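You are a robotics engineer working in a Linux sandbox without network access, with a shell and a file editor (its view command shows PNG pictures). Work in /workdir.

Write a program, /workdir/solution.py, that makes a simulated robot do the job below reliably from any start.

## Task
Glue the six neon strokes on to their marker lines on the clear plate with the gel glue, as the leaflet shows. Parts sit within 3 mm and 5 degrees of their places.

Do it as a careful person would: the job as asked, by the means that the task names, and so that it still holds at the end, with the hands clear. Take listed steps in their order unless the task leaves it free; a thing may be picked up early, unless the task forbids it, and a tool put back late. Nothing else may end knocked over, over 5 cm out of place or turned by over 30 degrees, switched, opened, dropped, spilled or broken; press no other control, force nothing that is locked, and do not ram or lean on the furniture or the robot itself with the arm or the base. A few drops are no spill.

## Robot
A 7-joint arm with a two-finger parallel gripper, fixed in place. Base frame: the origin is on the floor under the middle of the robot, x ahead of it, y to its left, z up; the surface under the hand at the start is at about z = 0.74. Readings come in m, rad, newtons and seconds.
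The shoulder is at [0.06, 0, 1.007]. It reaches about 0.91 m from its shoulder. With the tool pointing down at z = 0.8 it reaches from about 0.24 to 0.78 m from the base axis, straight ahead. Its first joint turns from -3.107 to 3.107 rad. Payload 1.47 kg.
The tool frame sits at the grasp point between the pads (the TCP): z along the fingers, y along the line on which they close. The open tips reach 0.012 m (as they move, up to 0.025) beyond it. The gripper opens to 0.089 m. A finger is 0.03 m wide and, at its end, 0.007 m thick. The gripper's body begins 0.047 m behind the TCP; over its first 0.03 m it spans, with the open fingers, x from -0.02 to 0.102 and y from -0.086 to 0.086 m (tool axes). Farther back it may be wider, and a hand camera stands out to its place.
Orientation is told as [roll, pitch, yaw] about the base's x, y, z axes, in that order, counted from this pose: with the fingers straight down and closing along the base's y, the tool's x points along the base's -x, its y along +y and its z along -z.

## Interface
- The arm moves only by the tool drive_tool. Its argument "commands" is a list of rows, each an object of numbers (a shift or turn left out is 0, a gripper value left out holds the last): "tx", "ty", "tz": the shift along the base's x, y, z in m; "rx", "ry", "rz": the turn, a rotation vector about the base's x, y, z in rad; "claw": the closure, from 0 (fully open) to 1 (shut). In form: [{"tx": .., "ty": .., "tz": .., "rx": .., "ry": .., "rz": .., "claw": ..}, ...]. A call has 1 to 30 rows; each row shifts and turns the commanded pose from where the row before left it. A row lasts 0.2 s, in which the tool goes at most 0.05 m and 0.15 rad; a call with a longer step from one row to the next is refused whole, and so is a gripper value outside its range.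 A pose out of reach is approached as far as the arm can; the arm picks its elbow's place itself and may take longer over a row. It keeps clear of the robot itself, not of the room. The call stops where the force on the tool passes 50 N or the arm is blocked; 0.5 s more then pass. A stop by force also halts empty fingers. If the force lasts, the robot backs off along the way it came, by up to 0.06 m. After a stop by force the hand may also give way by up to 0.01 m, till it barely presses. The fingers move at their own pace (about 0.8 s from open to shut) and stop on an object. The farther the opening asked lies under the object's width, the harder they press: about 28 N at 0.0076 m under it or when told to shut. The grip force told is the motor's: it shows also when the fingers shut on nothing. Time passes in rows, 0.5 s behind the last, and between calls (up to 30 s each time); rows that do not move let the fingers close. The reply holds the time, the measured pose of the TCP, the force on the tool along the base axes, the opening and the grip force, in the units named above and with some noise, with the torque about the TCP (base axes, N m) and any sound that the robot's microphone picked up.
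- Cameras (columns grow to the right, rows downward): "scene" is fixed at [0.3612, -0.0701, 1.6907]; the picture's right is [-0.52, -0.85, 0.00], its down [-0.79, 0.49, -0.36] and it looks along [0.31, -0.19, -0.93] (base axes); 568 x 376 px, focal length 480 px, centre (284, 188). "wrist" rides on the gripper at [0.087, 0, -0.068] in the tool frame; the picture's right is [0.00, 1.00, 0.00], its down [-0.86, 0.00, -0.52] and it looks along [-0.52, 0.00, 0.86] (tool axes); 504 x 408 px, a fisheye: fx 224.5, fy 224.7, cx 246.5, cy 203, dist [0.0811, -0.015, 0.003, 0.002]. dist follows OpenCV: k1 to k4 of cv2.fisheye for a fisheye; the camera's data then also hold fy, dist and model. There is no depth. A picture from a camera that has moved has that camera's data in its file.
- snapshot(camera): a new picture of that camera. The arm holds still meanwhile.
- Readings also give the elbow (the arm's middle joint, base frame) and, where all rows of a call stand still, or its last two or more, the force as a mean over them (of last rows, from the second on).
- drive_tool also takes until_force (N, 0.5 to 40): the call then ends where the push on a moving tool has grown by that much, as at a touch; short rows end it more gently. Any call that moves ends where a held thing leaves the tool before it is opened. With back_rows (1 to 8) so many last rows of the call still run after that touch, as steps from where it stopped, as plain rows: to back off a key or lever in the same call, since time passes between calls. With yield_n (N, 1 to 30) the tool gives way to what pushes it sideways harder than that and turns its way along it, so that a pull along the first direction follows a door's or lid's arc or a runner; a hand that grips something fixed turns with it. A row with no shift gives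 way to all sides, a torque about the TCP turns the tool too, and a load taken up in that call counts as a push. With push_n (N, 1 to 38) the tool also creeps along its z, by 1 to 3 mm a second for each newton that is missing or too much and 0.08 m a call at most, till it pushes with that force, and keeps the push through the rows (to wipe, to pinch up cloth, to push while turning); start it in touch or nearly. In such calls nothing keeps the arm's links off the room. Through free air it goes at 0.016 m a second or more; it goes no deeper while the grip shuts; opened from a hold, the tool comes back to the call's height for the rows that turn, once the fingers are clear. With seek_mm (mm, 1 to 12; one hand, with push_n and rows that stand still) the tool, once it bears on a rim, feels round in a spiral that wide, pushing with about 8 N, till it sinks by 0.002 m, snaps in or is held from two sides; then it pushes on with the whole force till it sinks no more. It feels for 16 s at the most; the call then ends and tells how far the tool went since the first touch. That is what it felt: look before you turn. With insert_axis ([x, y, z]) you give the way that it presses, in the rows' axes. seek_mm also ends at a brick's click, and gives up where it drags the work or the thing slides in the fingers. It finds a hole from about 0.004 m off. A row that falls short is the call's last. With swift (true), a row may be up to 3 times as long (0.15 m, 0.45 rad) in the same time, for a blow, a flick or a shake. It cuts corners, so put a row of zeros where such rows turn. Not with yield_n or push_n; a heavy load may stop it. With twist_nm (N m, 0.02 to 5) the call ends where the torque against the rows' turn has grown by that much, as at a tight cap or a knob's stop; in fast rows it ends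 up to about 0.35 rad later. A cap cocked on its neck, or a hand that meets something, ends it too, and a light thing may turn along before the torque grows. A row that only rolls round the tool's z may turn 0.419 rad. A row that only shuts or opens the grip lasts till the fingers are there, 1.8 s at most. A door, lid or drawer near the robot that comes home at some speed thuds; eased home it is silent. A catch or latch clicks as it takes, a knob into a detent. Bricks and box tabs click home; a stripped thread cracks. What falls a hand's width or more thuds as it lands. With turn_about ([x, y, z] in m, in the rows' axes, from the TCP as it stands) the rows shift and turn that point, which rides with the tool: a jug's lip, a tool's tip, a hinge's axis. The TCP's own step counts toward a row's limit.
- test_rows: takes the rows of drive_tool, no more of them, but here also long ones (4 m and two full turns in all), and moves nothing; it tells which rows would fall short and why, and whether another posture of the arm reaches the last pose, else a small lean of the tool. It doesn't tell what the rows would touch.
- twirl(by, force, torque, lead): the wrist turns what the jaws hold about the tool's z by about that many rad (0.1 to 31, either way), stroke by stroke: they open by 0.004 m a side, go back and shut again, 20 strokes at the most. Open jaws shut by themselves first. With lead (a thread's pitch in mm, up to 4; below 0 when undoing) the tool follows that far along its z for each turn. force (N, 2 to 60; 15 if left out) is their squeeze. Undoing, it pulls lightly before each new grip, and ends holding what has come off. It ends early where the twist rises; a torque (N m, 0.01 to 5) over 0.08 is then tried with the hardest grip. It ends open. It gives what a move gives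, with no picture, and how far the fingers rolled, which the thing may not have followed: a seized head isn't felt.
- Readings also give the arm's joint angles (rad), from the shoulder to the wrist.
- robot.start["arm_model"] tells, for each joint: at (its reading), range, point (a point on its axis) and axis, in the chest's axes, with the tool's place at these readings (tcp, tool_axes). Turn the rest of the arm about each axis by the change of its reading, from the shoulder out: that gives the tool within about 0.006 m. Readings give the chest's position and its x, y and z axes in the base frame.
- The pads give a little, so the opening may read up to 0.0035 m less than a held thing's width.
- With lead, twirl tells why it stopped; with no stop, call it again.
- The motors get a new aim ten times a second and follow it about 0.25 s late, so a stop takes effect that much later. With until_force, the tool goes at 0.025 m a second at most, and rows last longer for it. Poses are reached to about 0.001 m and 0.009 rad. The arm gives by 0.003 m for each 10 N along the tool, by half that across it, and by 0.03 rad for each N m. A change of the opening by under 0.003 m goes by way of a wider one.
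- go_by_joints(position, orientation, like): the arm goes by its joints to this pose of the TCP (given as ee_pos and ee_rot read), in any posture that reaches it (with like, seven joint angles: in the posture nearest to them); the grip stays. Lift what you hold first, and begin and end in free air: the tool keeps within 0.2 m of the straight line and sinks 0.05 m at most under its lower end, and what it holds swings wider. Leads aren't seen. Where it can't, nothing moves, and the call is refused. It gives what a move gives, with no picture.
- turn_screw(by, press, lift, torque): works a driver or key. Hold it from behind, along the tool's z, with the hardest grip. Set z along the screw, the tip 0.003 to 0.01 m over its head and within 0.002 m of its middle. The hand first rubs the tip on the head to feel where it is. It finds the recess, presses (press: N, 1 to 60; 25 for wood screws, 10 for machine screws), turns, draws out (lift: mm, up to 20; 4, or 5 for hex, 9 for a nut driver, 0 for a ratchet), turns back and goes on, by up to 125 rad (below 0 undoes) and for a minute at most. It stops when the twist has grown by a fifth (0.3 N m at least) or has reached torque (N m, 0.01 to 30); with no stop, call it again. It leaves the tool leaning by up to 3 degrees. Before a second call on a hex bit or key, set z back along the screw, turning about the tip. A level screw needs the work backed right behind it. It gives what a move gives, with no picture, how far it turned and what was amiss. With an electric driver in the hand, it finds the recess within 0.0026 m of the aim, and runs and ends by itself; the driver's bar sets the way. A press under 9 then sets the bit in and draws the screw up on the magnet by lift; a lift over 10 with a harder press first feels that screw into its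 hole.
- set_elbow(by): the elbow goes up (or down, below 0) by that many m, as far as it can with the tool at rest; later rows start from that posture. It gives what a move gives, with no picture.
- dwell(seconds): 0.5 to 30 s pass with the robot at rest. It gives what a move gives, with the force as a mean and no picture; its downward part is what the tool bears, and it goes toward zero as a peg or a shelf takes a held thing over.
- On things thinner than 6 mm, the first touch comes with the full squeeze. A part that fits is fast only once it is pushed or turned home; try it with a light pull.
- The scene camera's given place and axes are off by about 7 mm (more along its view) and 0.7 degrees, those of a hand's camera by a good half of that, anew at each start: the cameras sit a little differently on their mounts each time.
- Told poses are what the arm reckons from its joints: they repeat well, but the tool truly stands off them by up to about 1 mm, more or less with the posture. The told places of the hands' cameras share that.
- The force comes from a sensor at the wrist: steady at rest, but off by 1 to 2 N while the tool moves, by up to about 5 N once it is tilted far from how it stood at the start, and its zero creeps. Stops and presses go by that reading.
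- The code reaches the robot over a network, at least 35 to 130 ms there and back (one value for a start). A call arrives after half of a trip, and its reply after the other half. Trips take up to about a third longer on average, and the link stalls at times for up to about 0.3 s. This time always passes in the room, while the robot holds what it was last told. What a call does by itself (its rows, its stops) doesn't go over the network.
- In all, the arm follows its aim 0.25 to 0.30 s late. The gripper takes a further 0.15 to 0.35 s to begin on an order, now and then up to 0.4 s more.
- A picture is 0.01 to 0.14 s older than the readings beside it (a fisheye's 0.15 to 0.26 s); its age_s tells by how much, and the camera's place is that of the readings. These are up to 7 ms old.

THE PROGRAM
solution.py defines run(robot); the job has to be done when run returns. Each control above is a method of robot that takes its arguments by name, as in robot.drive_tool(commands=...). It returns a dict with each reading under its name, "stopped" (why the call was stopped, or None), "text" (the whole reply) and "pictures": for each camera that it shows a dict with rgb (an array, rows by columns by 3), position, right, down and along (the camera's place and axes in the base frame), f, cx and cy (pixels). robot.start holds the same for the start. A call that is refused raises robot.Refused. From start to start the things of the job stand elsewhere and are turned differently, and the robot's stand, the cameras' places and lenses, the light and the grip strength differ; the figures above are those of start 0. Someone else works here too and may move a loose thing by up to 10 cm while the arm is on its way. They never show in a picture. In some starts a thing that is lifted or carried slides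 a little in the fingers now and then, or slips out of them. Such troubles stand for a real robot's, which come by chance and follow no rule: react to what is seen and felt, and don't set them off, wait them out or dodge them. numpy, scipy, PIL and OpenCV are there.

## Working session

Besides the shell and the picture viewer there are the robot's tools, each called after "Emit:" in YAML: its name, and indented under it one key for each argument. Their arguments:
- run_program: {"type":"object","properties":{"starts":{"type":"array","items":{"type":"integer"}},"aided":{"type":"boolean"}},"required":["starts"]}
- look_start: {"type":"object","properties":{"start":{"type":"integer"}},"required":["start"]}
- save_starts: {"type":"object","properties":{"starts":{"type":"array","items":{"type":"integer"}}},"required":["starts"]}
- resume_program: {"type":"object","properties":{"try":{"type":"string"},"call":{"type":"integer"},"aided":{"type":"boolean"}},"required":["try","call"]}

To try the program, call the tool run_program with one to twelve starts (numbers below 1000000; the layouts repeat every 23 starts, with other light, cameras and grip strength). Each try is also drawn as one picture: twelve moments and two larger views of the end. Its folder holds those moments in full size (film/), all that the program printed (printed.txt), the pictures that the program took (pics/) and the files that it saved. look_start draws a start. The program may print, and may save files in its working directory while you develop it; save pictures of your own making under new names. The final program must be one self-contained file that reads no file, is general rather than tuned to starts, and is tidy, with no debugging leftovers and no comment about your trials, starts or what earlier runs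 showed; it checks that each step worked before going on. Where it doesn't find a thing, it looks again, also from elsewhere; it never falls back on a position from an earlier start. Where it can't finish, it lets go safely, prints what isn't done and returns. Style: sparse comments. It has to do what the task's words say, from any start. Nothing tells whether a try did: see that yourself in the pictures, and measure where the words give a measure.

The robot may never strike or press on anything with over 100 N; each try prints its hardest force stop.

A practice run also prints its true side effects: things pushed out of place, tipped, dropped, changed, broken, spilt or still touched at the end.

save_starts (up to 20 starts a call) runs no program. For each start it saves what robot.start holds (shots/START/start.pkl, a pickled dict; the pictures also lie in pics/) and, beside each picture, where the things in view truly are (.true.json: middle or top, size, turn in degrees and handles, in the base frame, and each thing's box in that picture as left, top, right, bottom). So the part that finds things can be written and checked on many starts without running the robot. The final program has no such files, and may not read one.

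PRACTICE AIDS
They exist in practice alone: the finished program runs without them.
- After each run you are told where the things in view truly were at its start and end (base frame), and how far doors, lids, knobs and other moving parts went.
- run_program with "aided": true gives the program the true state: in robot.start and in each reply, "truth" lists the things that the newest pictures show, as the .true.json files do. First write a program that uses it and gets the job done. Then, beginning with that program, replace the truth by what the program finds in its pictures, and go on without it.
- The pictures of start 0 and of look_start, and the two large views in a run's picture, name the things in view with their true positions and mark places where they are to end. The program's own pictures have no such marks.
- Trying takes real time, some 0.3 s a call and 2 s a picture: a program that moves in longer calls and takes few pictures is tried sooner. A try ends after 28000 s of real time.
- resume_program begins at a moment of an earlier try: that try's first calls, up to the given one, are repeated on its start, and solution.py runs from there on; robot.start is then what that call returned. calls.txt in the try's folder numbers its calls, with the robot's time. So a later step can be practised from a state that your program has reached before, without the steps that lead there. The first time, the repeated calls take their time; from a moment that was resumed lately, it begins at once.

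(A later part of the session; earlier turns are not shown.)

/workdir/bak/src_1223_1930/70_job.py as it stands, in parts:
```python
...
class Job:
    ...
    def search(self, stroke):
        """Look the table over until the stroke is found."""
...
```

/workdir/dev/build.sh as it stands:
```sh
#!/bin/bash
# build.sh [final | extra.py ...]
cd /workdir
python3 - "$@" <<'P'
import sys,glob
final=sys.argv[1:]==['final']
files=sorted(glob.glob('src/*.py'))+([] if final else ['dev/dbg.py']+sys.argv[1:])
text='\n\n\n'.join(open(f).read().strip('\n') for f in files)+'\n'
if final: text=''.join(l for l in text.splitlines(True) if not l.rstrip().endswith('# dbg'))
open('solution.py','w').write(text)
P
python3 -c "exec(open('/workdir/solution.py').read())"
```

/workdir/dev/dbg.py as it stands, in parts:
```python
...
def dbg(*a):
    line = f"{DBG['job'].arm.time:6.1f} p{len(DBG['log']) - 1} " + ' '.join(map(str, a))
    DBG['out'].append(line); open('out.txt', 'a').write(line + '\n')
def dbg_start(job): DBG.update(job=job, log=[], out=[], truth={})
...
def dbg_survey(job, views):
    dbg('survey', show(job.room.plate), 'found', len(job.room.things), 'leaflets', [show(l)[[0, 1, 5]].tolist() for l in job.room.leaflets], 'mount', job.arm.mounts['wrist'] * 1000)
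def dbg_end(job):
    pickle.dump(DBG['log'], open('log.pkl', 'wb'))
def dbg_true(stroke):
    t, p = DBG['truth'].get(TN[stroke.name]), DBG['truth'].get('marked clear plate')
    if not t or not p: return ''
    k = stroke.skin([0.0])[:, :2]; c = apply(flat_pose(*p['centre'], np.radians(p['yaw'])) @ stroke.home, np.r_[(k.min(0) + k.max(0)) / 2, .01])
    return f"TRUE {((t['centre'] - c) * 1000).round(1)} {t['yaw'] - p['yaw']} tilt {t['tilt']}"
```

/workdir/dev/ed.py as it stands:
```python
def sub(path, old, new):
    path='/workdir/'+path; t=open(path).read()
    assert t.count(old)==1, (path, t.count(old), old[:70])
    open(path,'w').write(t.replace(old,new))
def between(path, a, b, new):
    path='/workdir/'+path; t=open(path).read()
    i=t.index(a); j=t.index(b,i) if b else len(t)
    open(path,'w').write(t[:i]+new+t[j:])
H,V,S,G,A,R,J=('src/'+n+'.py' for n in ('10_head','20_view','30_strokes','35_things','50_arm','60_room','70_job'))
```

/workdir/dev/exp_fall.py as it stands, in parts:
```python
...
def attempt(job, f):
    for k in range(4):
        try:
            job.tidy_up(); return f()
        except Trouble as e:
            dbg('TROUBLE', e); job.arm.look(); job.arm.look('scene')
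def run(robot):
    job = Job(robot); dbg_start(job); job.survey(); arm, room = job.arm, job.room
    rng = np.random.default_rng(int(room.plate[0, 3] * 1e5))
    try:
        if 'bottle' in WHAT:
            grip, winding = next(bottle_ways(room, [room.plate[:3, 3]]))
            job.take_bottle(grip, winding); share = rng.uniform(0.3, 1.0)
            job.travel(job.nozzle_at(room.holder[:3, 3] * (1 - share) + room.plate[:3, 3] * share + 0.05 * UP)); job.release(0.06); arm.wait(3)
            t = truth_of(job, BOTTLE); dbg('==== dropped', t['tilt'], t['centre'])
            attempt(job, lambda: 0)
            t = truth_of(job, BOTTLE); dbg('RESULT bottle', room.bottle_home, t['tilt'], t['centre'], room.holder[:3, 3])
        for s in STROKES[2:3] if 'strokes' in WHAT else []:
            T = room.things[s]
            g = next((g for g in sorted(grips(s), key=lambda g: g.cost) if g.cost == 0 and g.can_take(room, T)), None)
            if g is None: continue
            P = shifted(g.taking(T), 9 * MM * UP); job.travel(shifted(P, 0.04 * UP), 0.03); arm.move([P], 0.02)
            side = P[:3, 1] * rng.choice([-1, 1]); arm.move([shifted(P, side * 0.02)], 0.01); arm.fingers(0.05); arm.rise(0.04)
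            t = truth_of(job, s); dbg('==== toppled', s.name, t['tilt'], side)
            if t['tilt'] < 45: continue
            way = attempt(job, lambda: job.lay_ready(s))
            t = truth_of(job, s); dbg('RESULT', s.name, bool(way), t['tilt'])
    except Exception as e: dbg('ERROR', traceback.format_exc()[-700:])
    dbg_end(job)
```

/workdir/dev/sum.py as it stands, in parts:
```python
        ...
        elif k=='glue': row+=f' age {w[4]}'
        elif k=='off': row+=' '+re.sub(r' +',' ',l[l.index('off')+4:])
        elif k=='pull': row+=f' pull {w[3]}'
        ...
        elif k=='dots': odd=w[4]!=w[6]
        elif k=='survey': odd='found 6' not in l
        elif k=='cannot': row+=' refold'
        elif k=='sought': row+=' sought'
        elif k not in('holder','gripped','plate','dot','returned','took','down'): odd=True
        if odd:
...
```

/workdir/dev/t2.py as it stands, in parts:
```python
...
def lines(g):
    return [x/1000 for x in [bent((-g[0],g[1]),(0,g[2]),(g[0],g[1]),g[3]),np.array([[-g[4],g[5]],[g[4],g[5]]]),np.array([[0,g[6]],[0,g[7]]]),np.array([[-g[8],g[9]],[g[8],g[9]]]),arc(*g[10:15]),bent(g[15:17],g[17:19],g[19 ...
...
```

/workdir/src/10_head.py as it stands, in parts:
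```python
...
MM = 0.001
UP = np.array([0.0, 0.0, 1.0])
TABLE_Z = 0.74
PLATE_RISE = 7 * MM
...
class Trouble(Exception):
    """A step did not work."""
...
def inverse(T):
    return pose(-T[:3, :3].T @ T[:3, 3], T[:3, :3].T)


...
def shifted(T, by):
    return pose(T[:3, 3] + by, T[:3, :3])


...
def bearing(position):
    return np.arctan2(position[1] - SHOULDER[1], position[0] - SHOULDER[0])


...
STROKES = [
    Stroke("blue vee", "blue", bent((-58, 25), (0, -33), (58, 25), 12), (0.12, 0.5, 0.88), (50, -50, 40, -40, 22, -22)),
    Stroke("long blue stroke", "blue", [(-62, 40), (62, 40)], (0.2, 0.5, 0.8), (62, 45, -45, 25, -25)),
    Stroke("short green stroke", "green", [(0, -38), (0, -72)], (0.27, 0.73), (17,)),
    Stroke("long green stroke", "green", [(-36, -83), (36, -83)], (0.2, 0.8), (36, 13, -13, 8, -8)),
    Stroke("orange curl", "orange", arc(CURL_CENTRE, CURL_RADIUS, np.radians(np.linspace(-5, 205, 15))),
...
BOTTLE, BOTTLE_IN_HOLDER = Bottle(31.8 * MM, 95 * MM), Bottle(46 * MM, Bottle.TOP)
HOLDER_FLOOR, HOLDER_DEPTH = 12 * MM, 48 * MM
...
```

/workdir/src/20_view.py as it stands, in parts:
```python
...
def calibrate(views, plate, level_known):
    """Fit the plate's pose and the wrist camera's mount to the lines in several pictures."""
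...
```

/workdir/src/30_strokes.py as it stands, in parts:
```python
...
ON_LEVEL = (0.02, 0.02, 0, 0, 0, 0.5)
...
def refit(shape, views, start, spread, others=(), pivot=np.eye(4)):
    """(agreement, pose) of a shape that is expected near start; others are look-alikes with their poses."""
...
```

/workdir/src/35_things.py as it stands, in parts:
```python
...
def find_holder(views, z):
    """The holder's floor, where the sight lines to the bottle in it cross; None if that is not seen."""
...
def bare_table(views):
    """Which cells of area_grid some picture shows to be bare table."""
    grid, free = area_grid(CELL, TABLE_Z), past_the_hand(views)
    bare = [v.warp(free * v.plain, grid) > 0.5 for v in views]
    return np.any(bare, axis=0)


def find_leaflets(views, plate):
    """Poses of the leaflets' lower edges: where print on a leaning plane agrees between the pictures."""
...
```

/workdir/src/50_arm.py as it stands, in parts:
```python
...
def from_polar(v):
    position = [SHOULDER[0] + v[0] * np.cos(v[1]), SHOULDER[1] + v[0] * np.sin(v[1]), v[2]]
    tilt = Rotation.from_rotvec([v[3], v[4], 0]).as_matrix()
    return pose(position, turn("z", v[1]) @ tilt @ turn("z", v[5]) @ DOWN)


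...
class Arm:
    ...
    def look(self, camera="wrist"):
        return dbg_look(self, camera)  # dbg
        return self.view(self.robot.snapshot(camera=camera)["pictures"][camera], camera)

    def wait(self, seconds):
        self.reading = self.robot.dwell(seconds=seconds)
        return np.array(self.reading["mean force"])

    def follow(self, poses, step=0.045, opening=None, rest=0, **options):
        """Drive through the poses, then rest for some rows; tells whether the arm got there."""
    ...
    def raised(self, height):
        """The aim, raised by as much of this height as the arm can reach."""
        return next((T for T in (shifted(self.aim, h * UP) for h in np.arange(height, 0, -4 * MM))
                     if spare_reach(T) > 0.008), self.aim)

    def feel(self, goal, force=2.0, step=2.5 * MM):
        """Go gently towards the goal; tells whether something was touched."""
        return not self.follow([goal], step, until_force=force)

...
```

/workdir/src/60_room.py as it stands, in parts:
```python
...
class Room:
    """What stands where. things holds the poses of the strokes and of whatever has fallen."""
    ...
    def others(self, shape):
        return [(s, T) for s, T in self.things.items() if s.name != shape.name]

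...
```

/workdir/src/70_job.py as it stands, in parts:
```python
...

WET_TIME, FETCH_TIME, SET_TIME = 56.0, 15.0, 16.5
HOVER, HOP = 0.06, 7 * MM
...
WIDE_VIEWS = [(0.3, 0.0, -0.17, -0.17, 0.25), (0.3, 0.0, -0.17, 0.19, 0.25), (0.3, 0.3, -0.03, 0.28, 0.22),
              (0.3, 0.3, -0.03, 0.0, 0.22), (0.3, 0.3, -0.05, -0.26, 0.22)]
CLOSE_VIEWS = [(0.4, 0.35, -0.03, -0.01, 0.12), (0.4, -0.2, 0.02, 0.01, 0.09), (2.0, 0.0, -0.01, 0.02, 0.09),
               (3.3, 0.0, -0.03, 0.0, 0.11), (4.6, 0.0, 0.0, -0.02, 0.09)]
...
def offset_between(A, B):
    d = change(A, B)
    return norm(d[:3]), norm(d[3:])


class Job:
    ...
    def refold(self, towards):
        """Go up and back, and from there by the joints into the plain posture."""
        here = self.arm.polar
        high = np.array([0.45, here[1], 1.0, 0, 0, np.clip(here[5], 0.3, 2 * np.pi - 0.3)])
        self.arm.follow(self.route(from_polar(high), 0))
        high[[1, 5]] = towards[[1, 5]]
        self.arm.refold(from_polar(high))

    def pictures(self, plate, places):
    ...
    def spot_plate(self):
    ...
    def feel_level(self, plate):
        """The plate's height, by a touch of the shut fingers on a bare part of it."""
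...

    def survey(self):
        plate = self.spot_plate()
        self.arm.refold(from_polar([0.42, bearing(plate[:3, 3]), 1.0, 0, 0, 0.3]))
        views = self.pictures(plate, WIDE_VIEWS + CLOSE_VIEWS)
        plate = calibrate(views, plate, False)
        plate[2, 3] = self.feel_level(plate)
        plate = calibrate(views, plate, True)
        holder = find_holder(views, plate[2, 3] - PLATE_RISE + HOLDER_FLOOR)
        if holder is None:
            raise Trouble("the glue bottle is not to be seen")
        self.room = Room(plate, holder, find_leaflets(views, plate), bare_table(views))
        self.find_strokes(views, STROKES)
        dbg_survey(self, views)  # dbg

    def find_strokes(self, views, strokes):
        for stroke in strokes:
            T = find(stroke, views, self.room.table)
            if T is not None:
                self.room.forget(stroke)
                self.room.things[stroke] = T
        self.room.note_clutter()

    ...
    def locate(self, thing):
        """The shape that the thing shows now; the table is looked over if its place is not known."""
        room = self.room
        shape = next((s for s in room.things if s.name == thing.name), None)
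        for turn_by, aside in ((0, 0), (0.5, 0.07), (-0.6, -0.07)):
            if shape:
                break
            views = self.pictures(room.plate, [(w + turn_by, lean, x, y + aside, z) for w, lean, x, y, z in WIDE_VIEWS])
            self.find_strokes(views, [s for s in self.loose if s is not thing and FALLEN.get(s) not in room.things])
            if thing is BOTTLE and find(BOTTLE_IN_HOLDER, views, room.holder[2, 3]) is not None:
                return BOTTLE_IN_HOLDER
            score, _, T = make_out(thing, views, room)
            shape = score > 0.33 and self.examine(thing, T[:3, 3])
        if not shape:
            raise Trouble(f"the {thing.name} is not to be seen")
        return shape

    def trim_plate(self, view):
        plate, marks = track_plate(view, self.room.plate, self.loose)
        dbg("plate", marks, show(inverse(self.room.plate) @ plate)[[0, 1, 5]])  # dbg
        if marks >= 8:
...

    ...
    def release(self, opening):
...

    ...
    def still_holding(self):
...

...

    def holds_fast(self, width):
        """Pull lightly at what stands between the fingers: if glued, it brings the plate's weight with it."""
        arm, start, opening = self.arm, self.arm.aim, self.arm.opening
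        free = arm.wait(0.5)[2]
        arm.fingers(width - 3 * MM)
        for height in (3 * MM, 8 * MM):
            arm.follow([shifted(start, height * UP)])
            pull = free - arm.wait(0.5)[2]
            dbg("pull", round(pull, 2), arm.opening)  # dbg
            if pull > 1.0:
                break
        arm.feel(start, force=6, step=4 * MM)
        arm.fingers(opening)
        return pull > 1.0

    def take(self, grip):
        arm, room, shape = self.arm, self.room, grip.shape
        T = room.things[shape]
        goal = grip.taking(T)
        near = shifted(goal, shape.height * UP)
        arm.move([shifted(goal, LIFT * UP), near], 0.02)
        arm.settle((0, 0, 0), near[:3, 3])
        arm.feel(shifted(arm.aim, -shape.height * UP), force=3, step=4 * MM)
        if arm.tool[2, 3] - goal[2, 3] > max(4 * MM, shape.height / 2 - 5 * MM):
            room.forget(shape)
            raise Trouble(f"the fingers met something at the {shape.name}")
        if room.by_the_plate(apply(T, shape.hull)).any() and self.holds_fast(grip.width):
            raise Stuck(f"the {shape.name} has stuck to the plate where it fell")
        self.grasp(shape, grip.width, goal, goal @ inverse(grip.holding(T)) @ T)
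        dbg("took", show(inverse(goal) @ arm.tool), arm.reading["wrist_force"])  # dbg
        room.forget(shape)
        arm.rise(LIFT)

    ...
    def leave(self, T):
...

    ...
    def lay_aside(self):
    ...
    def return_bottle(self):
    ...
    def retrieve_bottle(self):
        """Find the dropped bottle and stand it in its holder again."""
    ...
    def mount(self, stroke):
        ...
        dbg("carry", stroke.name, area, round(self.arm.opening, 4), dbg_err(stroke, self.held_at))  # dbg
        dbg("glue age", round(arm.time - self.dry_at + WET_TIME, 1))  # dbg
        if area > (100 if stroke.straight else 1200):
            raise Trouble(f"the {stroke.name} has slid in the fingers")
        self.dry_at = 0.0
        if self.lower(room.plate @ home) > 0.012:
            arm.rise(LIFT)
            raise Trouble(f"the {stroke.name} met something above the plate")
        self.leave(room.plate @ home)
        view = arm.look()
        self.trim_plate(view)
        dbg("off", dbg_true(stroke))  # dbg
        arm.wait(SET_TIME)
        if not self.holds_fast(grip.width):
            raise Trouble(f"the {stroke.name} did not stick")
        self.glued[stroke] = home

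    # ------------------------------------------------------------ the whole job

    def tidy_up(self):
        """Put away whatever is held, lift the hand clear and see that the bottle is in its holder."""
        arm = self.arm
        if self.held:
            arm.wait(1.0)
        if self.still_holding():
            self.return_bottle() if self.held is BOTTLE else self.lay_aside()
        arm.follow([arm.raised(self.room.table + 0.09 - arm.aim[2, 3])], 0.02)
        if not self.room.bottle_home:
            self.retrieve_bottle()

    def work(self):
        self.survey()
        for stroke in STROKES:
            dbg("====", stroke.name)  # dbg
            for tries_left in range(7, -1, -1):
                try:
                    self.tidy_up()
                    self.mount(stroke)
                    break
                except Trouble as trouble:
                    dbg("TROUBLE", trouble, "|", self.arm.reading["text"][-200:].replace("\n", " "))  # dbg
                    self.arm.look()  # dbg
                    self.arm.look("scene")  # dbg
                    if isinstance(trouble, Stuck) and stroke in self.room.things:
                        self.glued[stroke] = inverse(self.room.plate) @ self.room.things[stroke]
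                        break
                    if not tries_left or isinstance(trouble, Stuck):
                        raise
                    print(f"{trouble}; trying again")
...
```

```bash
cd /workdir; cp -r src bak/src_1223_2100; python3 - <<'E'
exec(open('/workdir/dev/ed.py').read())
sub(J,'''CLOSE_VIEWS = [''','''VARIANTS = [(0, 0, 0, 0, 0), (0.5, 0, 0, 0.07, 0), (-0.6, 0, 0, -0.07, 0)]
CLOSE_VIEWS = [''')
sub(J,'''WET_TIME, FETCH_TIME''','''TOLERANCE = 3 * MM, np.radians(5)
WET_TIME, FETCH_TIME''')
between(J,'    def survey(self):','    def find_strokes(','''    def survey(self, attempt):
        plate = self.spot_plate()
        self.arm.refold(from_polar([0.42, bearing(plate[:3, 3]), 1.0, 0, 0, 0.3]))
        views = self.pictures(plate, [*np.add(WIDE_VIEWS, VARIANTS[attempt]), *CLOSE_VIEWS])
        plate = calibrate(views, plate, False)
        plate[2, 3] = self.feel_level(plate)
        plate = calibrate(views, plate, True)
        holder = find_holder(views, plate[2, 3] - PLATE_RISE + HOLDER_FLOOR)
        if holder is None:
            raise Trouble("the glue bottle is not to be seen")
        self.room = Room(plate, holder, find_leaflets(views, plate), bare_table(views))
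        self.find_strokes(views, STROKES)
        dbg_survey(self, views)  # dbg

''')
sub(J,'''        for turn_by, aside in ((0, 0), (0.5, 0.07), (-0.6, -0.07)):
            if shape:
                break
            views = self.pictures(room.plate, [(w + turn_by, lean, x, y + aside, z) for w, lean, x, y, z in WIDE_VIEWS])
''','''        for variant in VARIANTS:
            if shape:
                break
            views = self.pictures(room.plate, np.add(WIDE_VIEWS, variant))
''')
sub(J,'def holds_fast(self, width):','def holds_fast(self, width, limit=1.0):')
sub(J,'''            if pull > 1.0:
''','''            if pull > limit:
''')
sub(J,'return pull > 1.0','return pull > limit')
sub(J,'''self.holds_fast(grip.width):
            raise Stuck''','''self.holds_fast(grip.width, 1.4):
            raise Stuck''')
between(J,'''        self.leave(room.plate @ home)''',None,'''        self.leave(room.plate @ home)
        self.trim_plate(arm.look())
        dbg("off", dbg_true(stroke))  # dbg
        arm.wait(SET_TIME)
        if not self.holds_fast(grip.width):
            raise Trouble(f"the {stroke.name} did not stick")
        self.glued[stroke] = home

    def misplaced(self):
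        """Look over the finished sign; gives the strokes that are not seen to stand on their lines."""
        room, astray = self.room, []
        views = self.pictures(room.plate, CLOSE_VIEWS[2:])
        for stroke in STROKES:
            score, T = refit(stroke, views, room.things[stroke], ON_LEVEL, room.others(stroke))
            offsets = [offset_between(room.plate @ home, T) for home in stroke.homes]
            dbg("final", stroke.name, round(score, 2), np.array(min(offsets, key=lambda o: o[1])) * [1000, 57.3], dbg_true(stroke))  # dbg
            if score < 0.5 or not np.less(offsets, TOLERANCE).all(1).any():
                astray.append(stroke)
        return astray

    # ------------------------------------------------------------ the whole job

    def put_away(self):
        """Put away whatever is held and lift the hand clear."""
        arm = self.arm
        if self.held:
            arm.wait(1.0)
        if self.still_holding():
            if self.held is BOTTLE:
                self.return_bottle()
            else:
                self.lay_aside()
        arm.follow([arm.raised(TABLE_Z + 0.09 - arm.aim[2, 3])], 0.02)

    def glue_on(self, stroke):
        self.put_away()
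        if not self.room.bottle_home:
            self.retrieve_bottle()
        try:
            self.mount(stroke)
        except Stuck:
            if stroke not in self.room.things:
                raise
            self.glued[stroke] = inverse(self.room.plate) @ self.room.things[stroke]

    def persist(self, step, tries):
        for attempt in range(tries):
            try:
                return step(attempt)
            except (Trouble, self.arm.robot.Refused) as trouble:
                dbg("TROUBLE", trouble, "|", self.arm.reading["text"][-200:].replace("\\n", " "))  # dbg
                self.arm.look()  # dbg
                self.arm.look("scene")  # dbg
                if attempt == tries - 1 or isinstance(trouble, Stuck):
                    raise
                print(f"{trouble}; trying again")

    def work(self):
        self.persist(self.survey, len(VARIANTS))
        for stroke in STROKES:
            dbg("====", stroke.name)  # dbg
            self.persist(lambda _: self.glue_on(stroke), 8)
        self.put_away()
        for stroke in self.misplaced():
            print(f"not done: the {stroke.name} is glued on, but is not seen to stand on its line")
        self.refold(self.arm.polar)

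    def give_up(self):
        """Leave nothing in the hand, and the hand clear."""
        arm = self.arm
        try:
            self.put_away()
        except (Trouble, arm.robot.Refused):
            if self.held:
                arm.feel(shifted(arm.aim, (TABLE_Z - arm.aim[2, 3]) * UP), force=3, step=5 * MM)
                self.release(self.width + 0.02)
            arm.follow([arm.raised(0.1)], 0.02)


def run(robot):
    job = Job(robot)
    dbg_start(job)  # dbg
    try:
        job.work()
    except (Trouble, robot.Refused) as trouble:
        job.give_up()
        print("stopped:", trouble)
        for stroke in job.loose:
            print(f"not done: the {stroke.name} is not glued on its line")
        if job.room and not job.room.bottle_home:
            print("not done: the glue bottle is not back in its holder")
    dbg_end(job)  # dbg
''')
E
sed -i 's/job.survey();/job.survey(0);/; s/job.tidy_up(); return f()/job.put_away(); job.room.bottle_home or job.retrieve_bottle(); return f()/' dev/exp_fall.py
python3 - <<'E'
t=open('/workdir/dev/sum.py').read()
t=t.replace("elif k=='survey'","elif k=='final':\n            m=re.search(r' (\\d\\.\\d+) \\[(.*?)\\](?: TRUE \\[(.*?)\\] (\\S+) tilt (\\d+))?',l); o=[float(x) for x in m[2].split()]; tr=[float(x) for x in (m[3] or '0 0 0').split()]; odd=float(m[1])<.7 or o[0]>2 or o[1]>2.5 or (tr[0]**2+tr[1]**2)**.5>2 or abs(tr[2])>1.5 or int(m[5] or 0)>1\n        elif k=='survey'")
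t=t.replace("'took','down')","'took','down','facing','on','round')").replace("n<14","n<22")
t=t.replace("elif k=='off': row+=' '+re.sub(r' +',' ',l[l.index('off')+4:])","elif k=='off': row+=' '+re.sub(r' +',' ',l[l.index('off')+9:])")
open('/workdir/dev/sum.py','w').write(t)
E
dev/build.sh
```

```text
(no output)
```

Emit:
run_program:
  starts: [3,22,8,11,14,16,17]
  aided: true

```text
start 3: the program ran to its end; ended at 629 s after 411 calls; force stops 0; side effects: none; picture: runs/030_start3/film.png
truly, at the start (base frame, m): blue neon vee middle [0.534, 0.034, 0.748], turned -55.0 degrees; long blue neon stroke middle [0.374, -0.029, 0.748], turned 79.0 degrees; short green neon stroke middle [0.544, -0.068, 0.748], turned -152.0 degrees; long green neon stroke middle [0.633, -0.464, 0.748], turned -75.0 degrees; orange neon curl middle [0.684, 0.013, 0.748], turned -63.0 degrees; pink neon hook middle [0.553, -0.497, 0.748], turned -34.0 degrees; new module middle [0.52, 0.225, 0.749], turned -84.0 degrees; scrap tray middle [0.645, 0.185, 0.752], turned -90.0 degrees; marked clear plate middle [0.57, -0.23, 0.745], turned -90.0 degrees
truly, at the end (base frame, m): blue neon vee middle [0.571, -0.232, 0.759], turned -90.0 degrees; long blue neon stroke middle [0.612, -0.231, 0.759], turned 90.0 degrees; short green neon stroke middle [0.517, -0.232, 0.758], turned -90.0 degrees; long green neon stroke middle [0.491, -0.234, 0.758], turned -90.0 degrees; orange neon curl middle [0.632, -0.173, 0.759], turned -89.0 degrees; pink neon hook middle [0.643, -0.271, 0.761], turned -89.0 degrees; marked clear plate middle [0.572, -0.231, 0.749], turned -90.0 degrees; gel glue bottle middle [0.685, -0.425, 0.8], turned -94.0 degrees; cocktail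 sign leaflet middle [0.839, -0.258, 0.873], turned -88.0 degrees
not done: the blue vee is glued on, but is not seen to stand on its line
not done: the long blue stroke is glued on, but is not seen to stand on its line
not done: the short green stroke is glued on, but is not seen to stand on its line
not done: the long green stroke is glued on, but is not seen to stand on its line
not done: the orange curl is glued on, but is not seen to stand on its line
not done: the pink hook is glued on, but is not seen to stand on its line

start 22: the program ran to its end; ended at 442 s after 344 calls; force stops 0; side effects: none; picture: runs/030_start22/film.png
truly, at the start (base frame, m): blue neon vee middle [0.579, 0.155, 0.748], turned 165.0 degrees; long blue neon stroke middle [0.413, 0.058, 0.748], turned -26.0 degrees; short green neon stroke middle [0.516, -0.355, 0.748], turned 13.0 degrees; long green neon stroke middle [0.417, -0.296, 0.748], turned -159.0 degrees; orange neon curl middle [0.592, 0.05, 0.748], turned -37.0 degrees; pink neon hook middle [0.595, -0.357, 0.748], turned -111.0 degrees; marked clear plate middle [0.57, -0.13, 0.745], turned -90.0 degrees; gel glue bottle middle [0.685, -0.325, 0.8], turned -90.0 degrees; cocktail sign leaflet middle [0.838, -0.045, 0.873], turned -97.0 degrees
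truly, at the end (base frame, m): blue neon vee middle [0.568, -0.129, 0.756], turned -90.0 degrees; long blue neon stroke middle [0.413, 0.058, 0.748], turned -26.0 degrees; short green neon stroke middle [0.516, -0.355, 0.748], turned 13.0 degrees; long green neon stroke middle [0.417, -0.296, 0.748], turned -159.0 degrees; orange neon curl middle [0.592, 0.05, 0.748], turned -37.0 degrees; pink neon hook middle [0.595, -0.357, 0.748], turned -111.0 degrees; gel glue bottle middle [0.723, -0.258, 0.753], turned 72.0 degrees; marked clear plate middle [0.57, -0.13, 0.745], turned -90.0 degrees; cocktail sign leaflet middle [0.838, -0.045, 0.873], turned -97.0 degrees; green neon reel middle [0.845, -0.575, 0.758], turned -84.0 degrees
the fingers did not close on the blue vee; trying again
the arm did not get there (stopped in row 18: the held thing left the tool; the commanded pose is now the measured one); trying again
the glue bottle slipped out of the fingers; trying again
the glue bottle lies where the hand cannot take it; trying again
the glue bottle lies where the hand cannot take it; trying again
the glue bottle lies where the hand cannot take it; trying again
the glue bottle lies where the hand cannot take it; trying again
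the glue bottle lies where the hand cannot take it; trying again
the glue bottle lies where the hand cannot take it; trying again
stopped: the glue bottle lies where the hand cannot take it
not done: the long blue stroke is not glued on its line
not done: the short green stroke is not glued on its line
not done: the long green stroke is not glued on its line
not done: the orange curl is not glued on its line
not done: the pink hook is not glued on its line
not done: the glue bottle is not back in its holder

start 8: the program ran to its end; ended at 524 s after 356 calls; force stops 0; side effects: none; picture: runs/030_start8/film.png
truly, at the start (base frame, m): blue neon vee middle [0.623, 0.117, 0.748], turned 107.0 degrees; long blue neon stroke middle [0.507, 0.149, 0.748], turned 120.0 degrees; short green neon stroke middle [0.696, 0.02, 0.748], turned 118.0 degrees; long green neon stroke middle [0.61, -0.318, 0.748], turned 130.0 degrees; orange neon curl middle [0.775, 0.124, 0.748], turned 85.0 degrees; pink neon hook middle [0.526, -0.319, 0.748], turned -35.0 degrees; new module middle [0.57, 0.325, 0.749], turned -84.0 degrees
truly, at the end (base frame, m): blue neon vee middle [0.619, -0.13, 0.755], turned -90.0 degrees; long blue neon stroke middle [0.661, -0.131, 0.755], turned 90.0 degrees; short green neon stroke middle [0.566, -0.13, 0.755], turned 90.0 degrees; long green neon stroke middle [0.537, -0.129, 0.757], turned 90.0 degrees; orange neon curl middle [0.838, 0.037, 0.748], turned 1.0 degrees; pink neon hook middle [0.526, -0.319, 0.748], turned -35.0 degrees; marked clear plate middle [0.621, -0.13, 0.745], turned -90.0 degrees; cocktail sign leaflet middle [0.912, -0.206, 0.873], turned -88.0 degrees; scrap tray middle [0.695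, 0.285, 0.752], turned -90.0 degrees; gel glue bottle middle [0.734, -0.325, 0.8], turned -88.0 degrees
the arm did not get there (stopped in row 12: the held thing left the tool; the commanded pose is now the measured one); trying again
the orange curl lies where the hand cannot take it; trying again
the orange curl lies where the hand cannot take it; trying again
the orange curl lies where the hand cannot take it; trying again
the orange curl lies where the hand cannot take it; trying again
the orange curl lies where the hand cannot take it; trying again
the orange curl lies where the hand cannot take it; trying again
stopped: the orange curl lies where the hand cannot take it
not done: the orange curl is not glued on its line
not done: the pink hook is not glued on its line

start 11: the program ran to its end; ended at 1712 s after 1214 calls; force stops 0; side effects: none; picture: runs/030_start11/film.png
truly, at the start (base frame, m): blue neon vee middle [0.623, 0.076, 0.748], turned 177.0 degrees; long blue neon stroke middle [0.391, -0.084, 0.748], turned 133.0 degrees; short green neon stroke middle [0.565, -0.36, 0.748], turned 75.0 degrees; long green neon stroke middle [0.462, -0.282, 0.748], turned 33.0 degrees; orange neon curl middle [0.751, 0.152, 0.748], turned 84.0 degrees; pink neon hook middle [0.654, -0.275, 0.748], turned -178.0 degrees; gel glue bottle middle [0.735, -0.325, 0.8], turned -90.0 degrees; marked clear plate middle [0.62, -0.13, 0.745], turned -90.0 degrees
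truly, at the end (base frame, m): blue neon vee middle [0.618, -0.13, 0.755], turned -90.0 degrees; long blue neon stroke middle [0.661, -0.13, 0.755], turned 90.0 degrees; short green neon stroke middle [0.564, -0.131, 0.755], turned 90.0 degrees; long green neon stroke middle [0.537, -0.129, 0.755], turned 90.0 degrees; orange neon curl middle [0.755, 0.134, 0.757], turned 87.0 degrees; pink neon hook middle [0.654, -0.275, 0.748], turned -178.0 degrees; scrap tray middle [0.695, 0.285, 0.752], turned -90.0 degrees; new module middle [0.57, 0.325, 0.749], turned -84.0 degrees; marked clear plate middle [0.62, -0.13, 0.745], turned -90.0 degrees; arrow sign leaflet middle [0.919, 0.47, 0.873], turned -90.0 degrees; cocktail sign leaflet middle [0.873, -0.212, 0.873], turned -89.0 degrees; arrow sign board middle [0.62, 0.515, 0.763], turned -90.0 degrees
the arm did not get there (stopped in row 16: the held thing left the tool; the commanded pose is now the measured one); trying again
the arm did not get there (stopped in row 8: the held thing left the tool; the commanded pose is now the measured one); trying again
the arm did not get there (stopped in row 9: the held thing left the tool; the commanded pose is now the measured one); trying again
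the arm did not get there (stopped in row 8: the held thing left the tool; the commanded pose is now the measured one); trying again
the orange curl is not to be seen; trying again
the orange curl is not to be seen; trying again
the orange curl is not to be seen; trying again
the orange curl is not to be seen; trying again
the orange curl is not to be seen; trying again
the orange curl is not to be seen; trying again
stopped: the orange curl is not to be seen
not done: the orange curl is not glued on its line
not done: the pink hook is not glued on its line

start 14: the program ran to its end; ended at 1206 s after 879 calls; force stops 0; side effects: none; picture: runs/030_start14/film.png
truly, at the start (base frame, m): blue neon vee middle [0.407, 0.291, 0.748], turned 88.0 degrees; long blue neon stroke middle [0.398, 0.042, 0.748], turned 82.0 degrees; short green neon stroke middle [0.707, -0.201, 0.748], turned -97.0 degrees; long green neon stroke middle [0.365, -0.069, 0.748], turned -159.0 degrees; orange neon curl middle [0.626, 0.303, 0.748], turned -160.0 degrees; pink neon hook middle [0.473, -0.101, 0.748], turned -157.0 degrees; marked clear plate middle [0.57, 0.07, 0.745], turned -90.0 degrees; gel glue bottle middle [0.685, -0.125, 0.8], turned -90.0 degrees; cocktail sign leaflet middle [0.839, 0.055, 0.873], turned -95.0 degrees
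truly, at the end (base frame, m): blue neon vee middle [0.568, 0.07, 0.755], turned -87.0 degrees; long blue neon stroke middle [0.611, 0.07, 0.755], turned 90.0 degrees; short green neon stroke middle [0.515, 0.07, 0.755], turned 91.0 degrees; long green neon stroke middle [0.487, 0.07, 0.755], turned -90.0 degrees; orange neon curl middle [0.643, 0.111, 0.765], turned -66.0 degrees; pink neon hook middle [0.473, -0.101, 0.748], turned -157.0 degrees; marked clear plate middle [0.57, 0.07, 0.745], turned -90.0 degrees; cocktail sign leaflet middle [0.839, 0.055, 0.873], turned -95.0 degrees; gel glue bottle middle [0.685, -0.124, 0.8], turned -92.0 degrees; scrap tray middle [0.645, 0.485, 0.752], turned -90.0 degrees; new module middle [0.52, 0.525, 0.749], turned -84.0 degrees
the blue vee slipped out of the fingers; trying again
the arm did not get there (stopped in row 13: the held thing left the tool; the commanded pose is now the measured one); trying again
the orange curl is not to be seen; trying again
the orange curl is not to be seen; trying again
the orange curl is not to be seen; trying again
the orange curl is not to be seen; trying again
the orange curl is not to be seen; trying again
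the orange curl is not to be seen; trying again
stopped: the orange curl is not to be seen
not done: the orange curl is not glued on its line
not done: the pink hook is not glued on its line

start 16: the program ran to its end; ended at 753 s after 513 calls; force stops 0; side effects: none; picture: runs/030_start16/film.png
truly, at the start (base frame, m): blue neon vee middle [0.736, 0.151, 0.748], turned -158.0 degrees; long blue neon stroke middle [0.454, 0.142, 0.748], turned -1.0 degrees; short green neon stroke middle [0.439, -0.168, 0.748], turned -162.0 degrees; long green neon stroke middle [0.411, 0.006, 0.748], turned 150.0 degrees; orange neon curl middle [0.778, 0.044, 0.748], turned 73.0 degrees; pink neon hook middle [0.634, -0.392, 0.748], turned -124.0 degrees; new module middle [0.57, 0.375, 0.749], turned -84.0 degrees; scrap tray middle [0.695, 0.335, 0.752], turned -90.0 degrees; arrow sign board middle [0.62, 0.565, 0.763], turned -90.0 degrees
truly, at the end (base frame, m): blue neon vee middle [0.618, -0.081, 0.755], turned -90.0 degrees; long blue neon stroke middle [0.66, -0.08, 0.755], turned -90.0 degrees; short green neon stroke middle [0.565, -0.081, 0.755], turned -90.0 degrees; long green neon stroke middle [0.537, -0.082, 0.756], turned 90.0 degrees; orange neon curl middle [0.679, -0.021, 0.755], turned -90.0 degrees; pink neon hook middle [0.688, -0.118, 0.755], turned -90.0 degrees; marked clear plate middle [0.62, -0.08, 0.745], turned -90.0 degrees; gel glue bottle middle [0.734, -0.275, 0.8], turned -85.0 degrees; cocktail sign leaflet middle [0.919, -0.08, 0.873], turned -90.0 degrees
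the arm did not get there (stopped in row 8: the held thing left the tool; the commanded pose is now the measured one); trying again
the arm did not get there (stopped in row 7: the held thing left the tool; the commanded pose is now the measured one); trying again

start 17: the program ran to its end; ended at 455 s after 311 calls; force stops 0; side effects: none; picture: runs/030_start17/film.png
truly, at the start (base frame, m): blue neon vee middle [0.531, 0.087, 0.748], turned 92.0 degrees; long blue neon stroke middle [0.398, 0.098, 0.748], turned 3.0 degrees; short green neon stroke middle [0.403, -0.115, 0.748], turned -160.0 degrees; long green neon stroke middle [0.722, -0.206, 0.748], turned -28.0 degrees; orange neon curl middle [0.726, 0.131, 0.748], turned 142.0 degrees; pink neon hook middle [0.573, -0.341, 0.748], turned 19.0 degrees; gel glue bottle middle [0.685, -0.325, 0.8], turned -90.0 degrees; marked clear plate middle [0.57, -0.13, 0.745], turned -90.0 degrees
truly, at the end (base frame, m): blue neon vee middle [0.568, -0.129, 0.756], turned -90.0 degrees; long blue neon stroke middle [0.61, -0.13, 0.755], turned -90.0 degrees; short green neon stroke middle [0.515, -0.129, 0.755], turned -91.0 degrees; long green neon stroke middle [0.487, -0.128, 0.755], turned -90.0 degrees; orange neon curl middle [0.789, 0.145, 0.748], turned 92.0 degrees; pink neon hook middle [0.573, -0.341, 0.748], turned 19.0 degrees; new module middle [0.52, 0.325, 0.749], turned -84.0 degrees; scrap tray middle [0.645, 0.285, 0.752], turned -90.0 degrees; marked clear plate middle [0.57, -0.13, 0.745], turned -90.0 degrees
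the fingers did not close on the orange curl; trying again
the fingers did not close on the orange curl; trying again
the orange curl lies where the hand cannot take it; trying again
the orange curl lies where the hand cannot take it; trying again
the orange curl lies where the hand cannot take it; trying again
the orange curl lies where the hand cannot take it; trying again
the orange curl lies where the hand cannot take it; trying again
stopped: the orange curl lies where the hand cannot take it
not done: the orange curl is not glued on its line
not done: the pink hook is not glued on its line
```

```bash
cd /workdir; python3 dev/sum.py 30
```

```text
# 030_start3
  level 0.747 0.7464
  blue vee    age 39.2 [1. 0. 0.] 0.0 tilt 0 pull 2.6
  long blue   age 36.2 [0. 0. 0.] 180.0 tilt 0 pull 2.76
  short gree  age 29.8 [0. 0. 0.] 0.0 tilt 1 pull 0.84 pull 2.72
  long green  age 29.8 [ 1. -3. 0.] 0.0 tilt 0 pull 0.05 pull 2.14
  orange cur  age 29.3 [ 0.6 0. -1. ] 1.0 tilt 0 pull 0.51 pull 2.34
    !  558.6 p61 hold glue bottle 0.86 [ 0. -0.1 5.6 -0.2 0. 0. ] 0.0256 old err [-0.4 0.6 -4.4] tilt 0 new err [-0.4 0.6 1.2] tilt 0
    !  625.6 p68 final blue vee 0.57 [4.86 1.07] TRUE [ 1. -1. 0.] 0.0 tilt 2
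    !  625.6 p68 final long blue stroke 0.7 [3.5 0.5] TRUE [0. 0. 0.] 180.0 tilt 2
    !  625.6 p68 final short green stroke 0.52 [5.4 0.14] TRUE [ 0. -1. -1.] 0.0 tilt 2
    !  625.6 p68 final long green stroke 0.66 [4.06 1.11] TRUE [ 2. -3. -1.] 0.0 tilt 1
    !  625.6 p68 final orange curl 0.58 [6.59 1.82] TRUE [0.6 0. 0. ] 1.0 tilt 1
    !  625.6 p68 final pink hook 0.47 [1.87 0.88] TRUE [ 3. -2.4 2. ] 1.0 tilt 2
  pink hook   age 31.6 [ 2. -2.4 2. ] 1.0 tilt 2 pull -1.58 pull 2.33
# 030_start8
  level 0.7471 0.7464
  blue vee    age 38.2 [0. 0. 0.] 0.0 tilt 0 pull 2.16
  long blue   age 42.9 [ 1. -2. 0.] 180.0 tilt 0 pull 1.97
    !  281.8 p33 hold glue bottle 0.86 [ 0. -0.2 -4.5 -0.4 -0. 0. ] 0.0255 old err [ 0.7 -0.5 3.8] tilt 0 new err [ 0.7 -0.4 -0.7] tilt 0
  short gree  age 32.6 [ 0. -1. 0.] 180.0 tilt 0 pull 2.39
  long green  age 32.3 [0. 1. 2.] 180.0 tilt 3 pull 1.6
    !  477.1 p52 TROUBLE the arm did not get there (stopped in row 12: the held thing left the tool; the commanded pose is now the measured one) 
    !  495.9 p59 made out orange curl 0.82 Stroke [836.8 38.3 739.5 -6.4 -0. 2.2]
    !  513.3 p63 made out orange curl 0.85 Stroke [836. 39. 740.6 -1.2 0.5 0.8]
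    !  513.3 p63 TROUBLE the orange curl lies where the hand cannot take it 
    !  516.1 p65 TROUBLE the orange curl lies where the hand cannot take it 
    !  517.5 p67 TROUBLE the orange curl lies where the hand cannot take it 
    !  518.8 p69 TROUBLE the orange curl lies where the hand cannot take it 
    !  520.1 p71 TROUBLE the orange curl lies where the hand cannot take it 
    !  521.4 p73 TROUBLE the orange curl lies where the hand cannot take it 
    !  522.7 p75 TROUBLE the orange curl lies where the hand cannot take it 
  orange cur 
# 030_start11
  level 0.747 0.7462
    !  114.1 p16 TROUBLE the arm did not get there (stopped in row 16: the held thing left the tool; the commanded pose is now the measured one) 
    !  135.6 p23 made out blue vee 0.92 Stroke [ 625.5 -65.8 747. 0.2 -0.2 -123.8]
    !  152.9 p27 made out blue vee 0.9 Stroke [ 624.9 -66.2 748.3 -0.4 0.8 -123.9]
    !  182.5 p28 TROUBLE the arm did not get there (stopped in row 8: the held thing left the tool; the commanded pose is now the measured one) 
    !  204.5 p35 made out blue vee 0.99 Stroke [ 609.4 52.8 740.4 -0.5 0.7 -107.6]
    !  222.5 p39 made out blue vee 0.94 Stroke [ 609.1 52.3 740.8 -0.3 0.5 -107.7]
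    !  245.3 p42 hold glue bottle 0.95 [-0. -0.1 -4.4 -0.1 0. 0. ] 0.0257 old err [-0. 0.1 3.6] tilt 0 new err [-0.1 0. -0.8] tilt 0
  blue vee    sought pull 0.3 pull 0.34 age 36.5 [-1. 0. 0.] -1.0 tilt 1 pull 2.25
    !  338.2 p51 TROUBLE the arm did not get there (stopped in row 9: the held thing left the tool; the commanded pose is now the measured one) 
    !  363.5 p58 made out glue bottle 0.87 Fallen [ 687.5 -142.4 780.4 14.6 -90.2 14.8]
    !  379.5 p62 made out glue bottle 0.73 Fallen [ 671.2 -139. 748. -0.8 1. 82.3]
    !  433.6 p68 made out glue bottle 0.91 Fallen [640.7 53.4 740.8 0.5 -0.5 89.3]
  long blue   pull 0.72 pull 0.6 sought age 37.2 [1. 1. 0.] 180.0 tilt 0 pull 2.26
  short gree  age 28.8 [-1. -1. 0.] 180.0 tilt 0 pull 2.48
  long green  age 27.9 [0. 1. 0.] 180.0 tilt 0 pull -0.08 pull 1.38
    !  789.0 p104 TROUBLE the arm did not get there (stopped in row 8: the held thing left the tool; the commanded pose is now the measured one) 
    !  808.3 p111 made out orange curl 0.42 Stroke [541.1 709.3 740.3 2.9 3.5 61. ]
    !  829.7 p115 made out orange curl 0.68 Stroke [ 240. 621.1 742.2 24. -5.5 -136.3]
    !  840.1 p116 over orange curl 0.0 [0. 0. 0.] err [-520.9 487.8 -8.3] 137 tilt 119 cost 4.0
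    !  862.4 p121 made out orange curl 0.54 Stroke [541.7 709.3 738.1 -3.3 2.6 62.2]
    !  883.2 p125 made out orange curl 0.57 Stroke [ 247.8 682.9 749.8 28.5 7.7 -177.1]
    !  889.5 p126 over orange curl 0.0 [0. 0. 0.] err [-511.6 551.3 0. ] 93 tilt 119 cost 3.38
    !  910.8 p131 made out orange curl 0.4 Stroke [ 538.6 703.3 742.1 4.6 -8.2 -113.7]
    !  931.3 p135 made out orange curl 0.4 Stroke [ 259.9 623.8 753. 17.7 -5.4 -121. ]
    !  955.5 p140 made out orange curl 0.5 Stroke [754.7 136.1 751.1 15.5 4.9 65.2]
  orange cur  refold refold refold
# 030_start14
  level 0.7463 0.7456
    !  113.1 p17 TROUBLE the blue vee slipped out of the fingers 
    !  127.6 p24 made out blue vee 0.9 Stroke [567.7 71.1 745.1 -0.6 0.6 -87.2]
    !  144.8 p28 made out blue vee 0.92 Stroke [567.9 71.3 747.6 0.1 0.3 -87.4]
  blue vee    age 38.4 pull 2.31
  long blue   age 38.4 [1. 0. 0.] 180.0 tilt 0 pull 2.4
  short gree  age 29.1 [0. 0. 0.] 181.0 tilt 0 pull 2.64
  long green  age 34.1 [0. 0. 0.] 0.0 tilt 0 pull 2.01
    !  515.6 p66 TROUBLE the arm did not get there (stopped in row 13: the held thing left the tool; the commanded pose is now the measured one) 
    !  535.2 p73 made out orange curl 0.65 Stroke [639.8 112.7 758.4 6.3 -29.6 99.3]
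    !  551.6 p77 made out orange curl 0.26 Stroke [638.9 114.7 763.8 17.2 6.5 85.5]
    !  573.9 p82 made out orange curl 0.0 NoneType None
    !  596.6 p87 made out orange curl 0.59 Stroke [641.4 111.2 759.1 2.9 -22.4 110.2]
    !  613.8 p91 made out orange curl 0.24 Stroke [639.1 114.6 764.4 17.7 6.4 85.9]
    !  613.8 p91 TROUBLE the orange curl is not to be seen 
    !  630.6 p98 made out orange curl 0.63 Stroke [639.8 112.3 758.7 2.5 -30.7 96.4]
    !  648.1 p102 made out orange curl 0.26 Stroke [638.8 114.6 763.8 17.1 7.9 85.9]
    !  671.2 p107 made out orange curl 0.0 NoneType None
    !  693.0 p112 made out orange curl 0.59 Stroke [641.4 111.3 759.2 1.8 -29.3 106.4]
    !  709.6 p116 made out orange curl 0.25 Stroke [638.1 113.7 764.2 18.4 10.4 88.2]
    !  709.6 p116 TROUBLE the orange curl is not to be seen 
    !  731.0 p123 made out orange curl 0.67 Stroke [643. 113. 758.5 -0. -40.6 103.1]
    !  748.3 p127 made out orange curl 0.23 Stroke [638.7 114.7 764.3 18.1 9.6 85.5]
    !  771.4 p132 made out orange curl 0.0 NoneType None
    !  794.8 p137 made out orange curl 0.59 Stroke [638.6 113.8 759.6 7.3 -14.7 92.6]
    !  812.1 p141 made out orange curl 0.25 Stroke [638.8 114.4 764. 17.2 6.8 86.4]
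  orange cur 
# 030_start16
  level 0.7466 0.7457
  blue vee    age 34.5 [1. 0. 0.] 0.0 tilt 0 pull 2.26
  long blue   age 37.4 [0. 0. 0.] 0.0 tilt 1 pull 2.38
  short gree  age 27.8 [ 0. -1. 0.] 0.0 tilt 0 pull 2.77
    !  335.5 p39 hold glue bottle 0.94 [-0. 0. -3.5 0.2 -0. -0. ] 0.0257 old err [0.4 0.1 2.9] tilt 0 new err [ 0.3 0. -0.6] tilt 0
  long green  age 27.5 [ 0. -2. 1.] 180.0 tilt 1 pull 2.44
    !  415.7 p46 TROUBLE the arm did not get there (stopped in row 8: the held thing left the tool; the commanded pose is now the measured one) 
    !  433.7 p53 made out orange curl 0.8 Stroke [ 824.1 27.1 756.3 45.6 -10.9 -131.9]
    !  450.3 p57 made out orange curl 0.76 Stroke [ 822.3 27.4 756.7 47.3 -12.8 -130.9]
    !  529.5 p66 TROUBLE the arm did not get there (stopped in row 7: the held thing left the tool; the commanded pose is now the measured one) 
    !  550.1 p73 made out orange curl 0.93 Stroke [ 645.4 113.1 739.5 -1.5 -1.2 -179. ]
    !  566.7 p77 made out orange curl 0.95 Stroke [ 645.9 112.6 739.4 0.7 -0.7 -178.8]
  orange cur  age 30.4 [-0.4 1. 0. ] 0.0 tilt 0 pull 2.25
  pink hook   age 25.5 [ 0. -0.4 0. ] 0.0 tilt 0 pull 1.78
# 030_start17
  level 0.7465 0.7458
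  blue vee    age 38.4 [0. 1. 1.] 0.0 tilt 0 pull 2.21
  long blue   age 36.5 [0. 0. 0.] 0.0 tilt 0 pull 1.86
  short gree  age 27.5 [1. 1. 0.] 0.0 tilt 0 pull 2.36
  long green  age 33.2 [0. 2. 0.] 0.0 tilt 0 pull 2.2
    !  410.6 p47 TROUBLE the fingers did not close on the orange curl 
    !  418.2 p50 over orange curl 0.0 [0. 0. 0.] err [-44.8 -33. -0.5] 1 tilt 0 cost 0.9
    !  433.3 p51 TROUBLE the fingers did not close on the orange curl 
    !  442.3 p54 over orange curl 0.07 [-0.5 1.2 16.8] err [-19.6 17.9 -0.5] 67 tilt 0 cost 2.67
    !  442.3 p54 TROUBLE the orange curl lies where the hand cannot take it 
    !  449.1 p56 TROUBLE the orange curl lies where the hand cannot take it 
    !  450.2 p58 TROUBLE the orange curl lies where the hand cannot take it 
    !  451.4 p60 TROUBLE the orange curl lies where the hand cannot take it 
    !  452.5 p62 TROUBLE the orange curl lies where the hand cannot take it 
    !  453.7 p64 TROUBLE the orange curl lies where the hand cannot take it 
  orange cur 
# 030_start22
  level 0.7473 0.7468
    !  99.9 p16 TROUBLE the fingers did not close on the blue vee 
    !  103.1 p19 over blue vee 0.01 [-5.2 5.5 -6.9] err [ 55.8 -40.8 0.3] -8 tilt 0 cost 0.0
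    !  118.5 p24 made out blue vee 0.68 Stroke [526.3 190.7 740.4 -2.4 0.8 165.2]
    !  137.1 p28 made out blue vee 0.98 Stroke [525.9 190.5 741.4 0.3 -0.9 165.9]
    !  207.2 p35 TROUBLE the arm did not get there (stopped in row 18: the held thing left the tool; the commanded pose is now the measured one) 
    !  228.2 p42 made out blue vee 0.88 Stroke [ 575.5 -97.1 746.5 0.5 -1.2 -101. ]
    !  245.1 p46 made out blue vee 0.95 Stroke [ 574.8 -97. 748.7 0.6 -0.9 -101.1]
  blue vee    pull 0.3 pull 0.47 age 37.6 [0. 0. 1.] 0.0 tilt 0 pull 2.27
    !  400.0 p62 TROUBLE the glue bottle slipped out of the fingers 
    !  413.4 p69 made out glue bottle 0.72 Fallen [ 736.4 -262.5 742.3 7.8 -1.1 161.5]
    !  431.1 p73 made out glue bottle 0.66 Fallen [ 737.3 -263. 741.6 2.5 -0.4 161.3]
    !  431.1 p73 TROUBLE the glue bottle lies where the hand cannot take it 
    !  433.2 p75 TROUBLE the glue bottle lies where the hand cannot take it 
    !  434.7 p77 TROUBLE the glue bottle lies where the hand cannot take it 
    !  436.1 p79 TROUBLE the glue bottle lies where the hand cannot take it 
    !  437.6 p81 TROUBLE the glue bottle lies where the hand cannot take it 
    !  439.0 p83 TROUBLE the glue bottle lies where the hand cannot take it 
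    !  440.4 p85 TROUBLE the glue bottle lies where the hand cannot take it 
  long blue  
```

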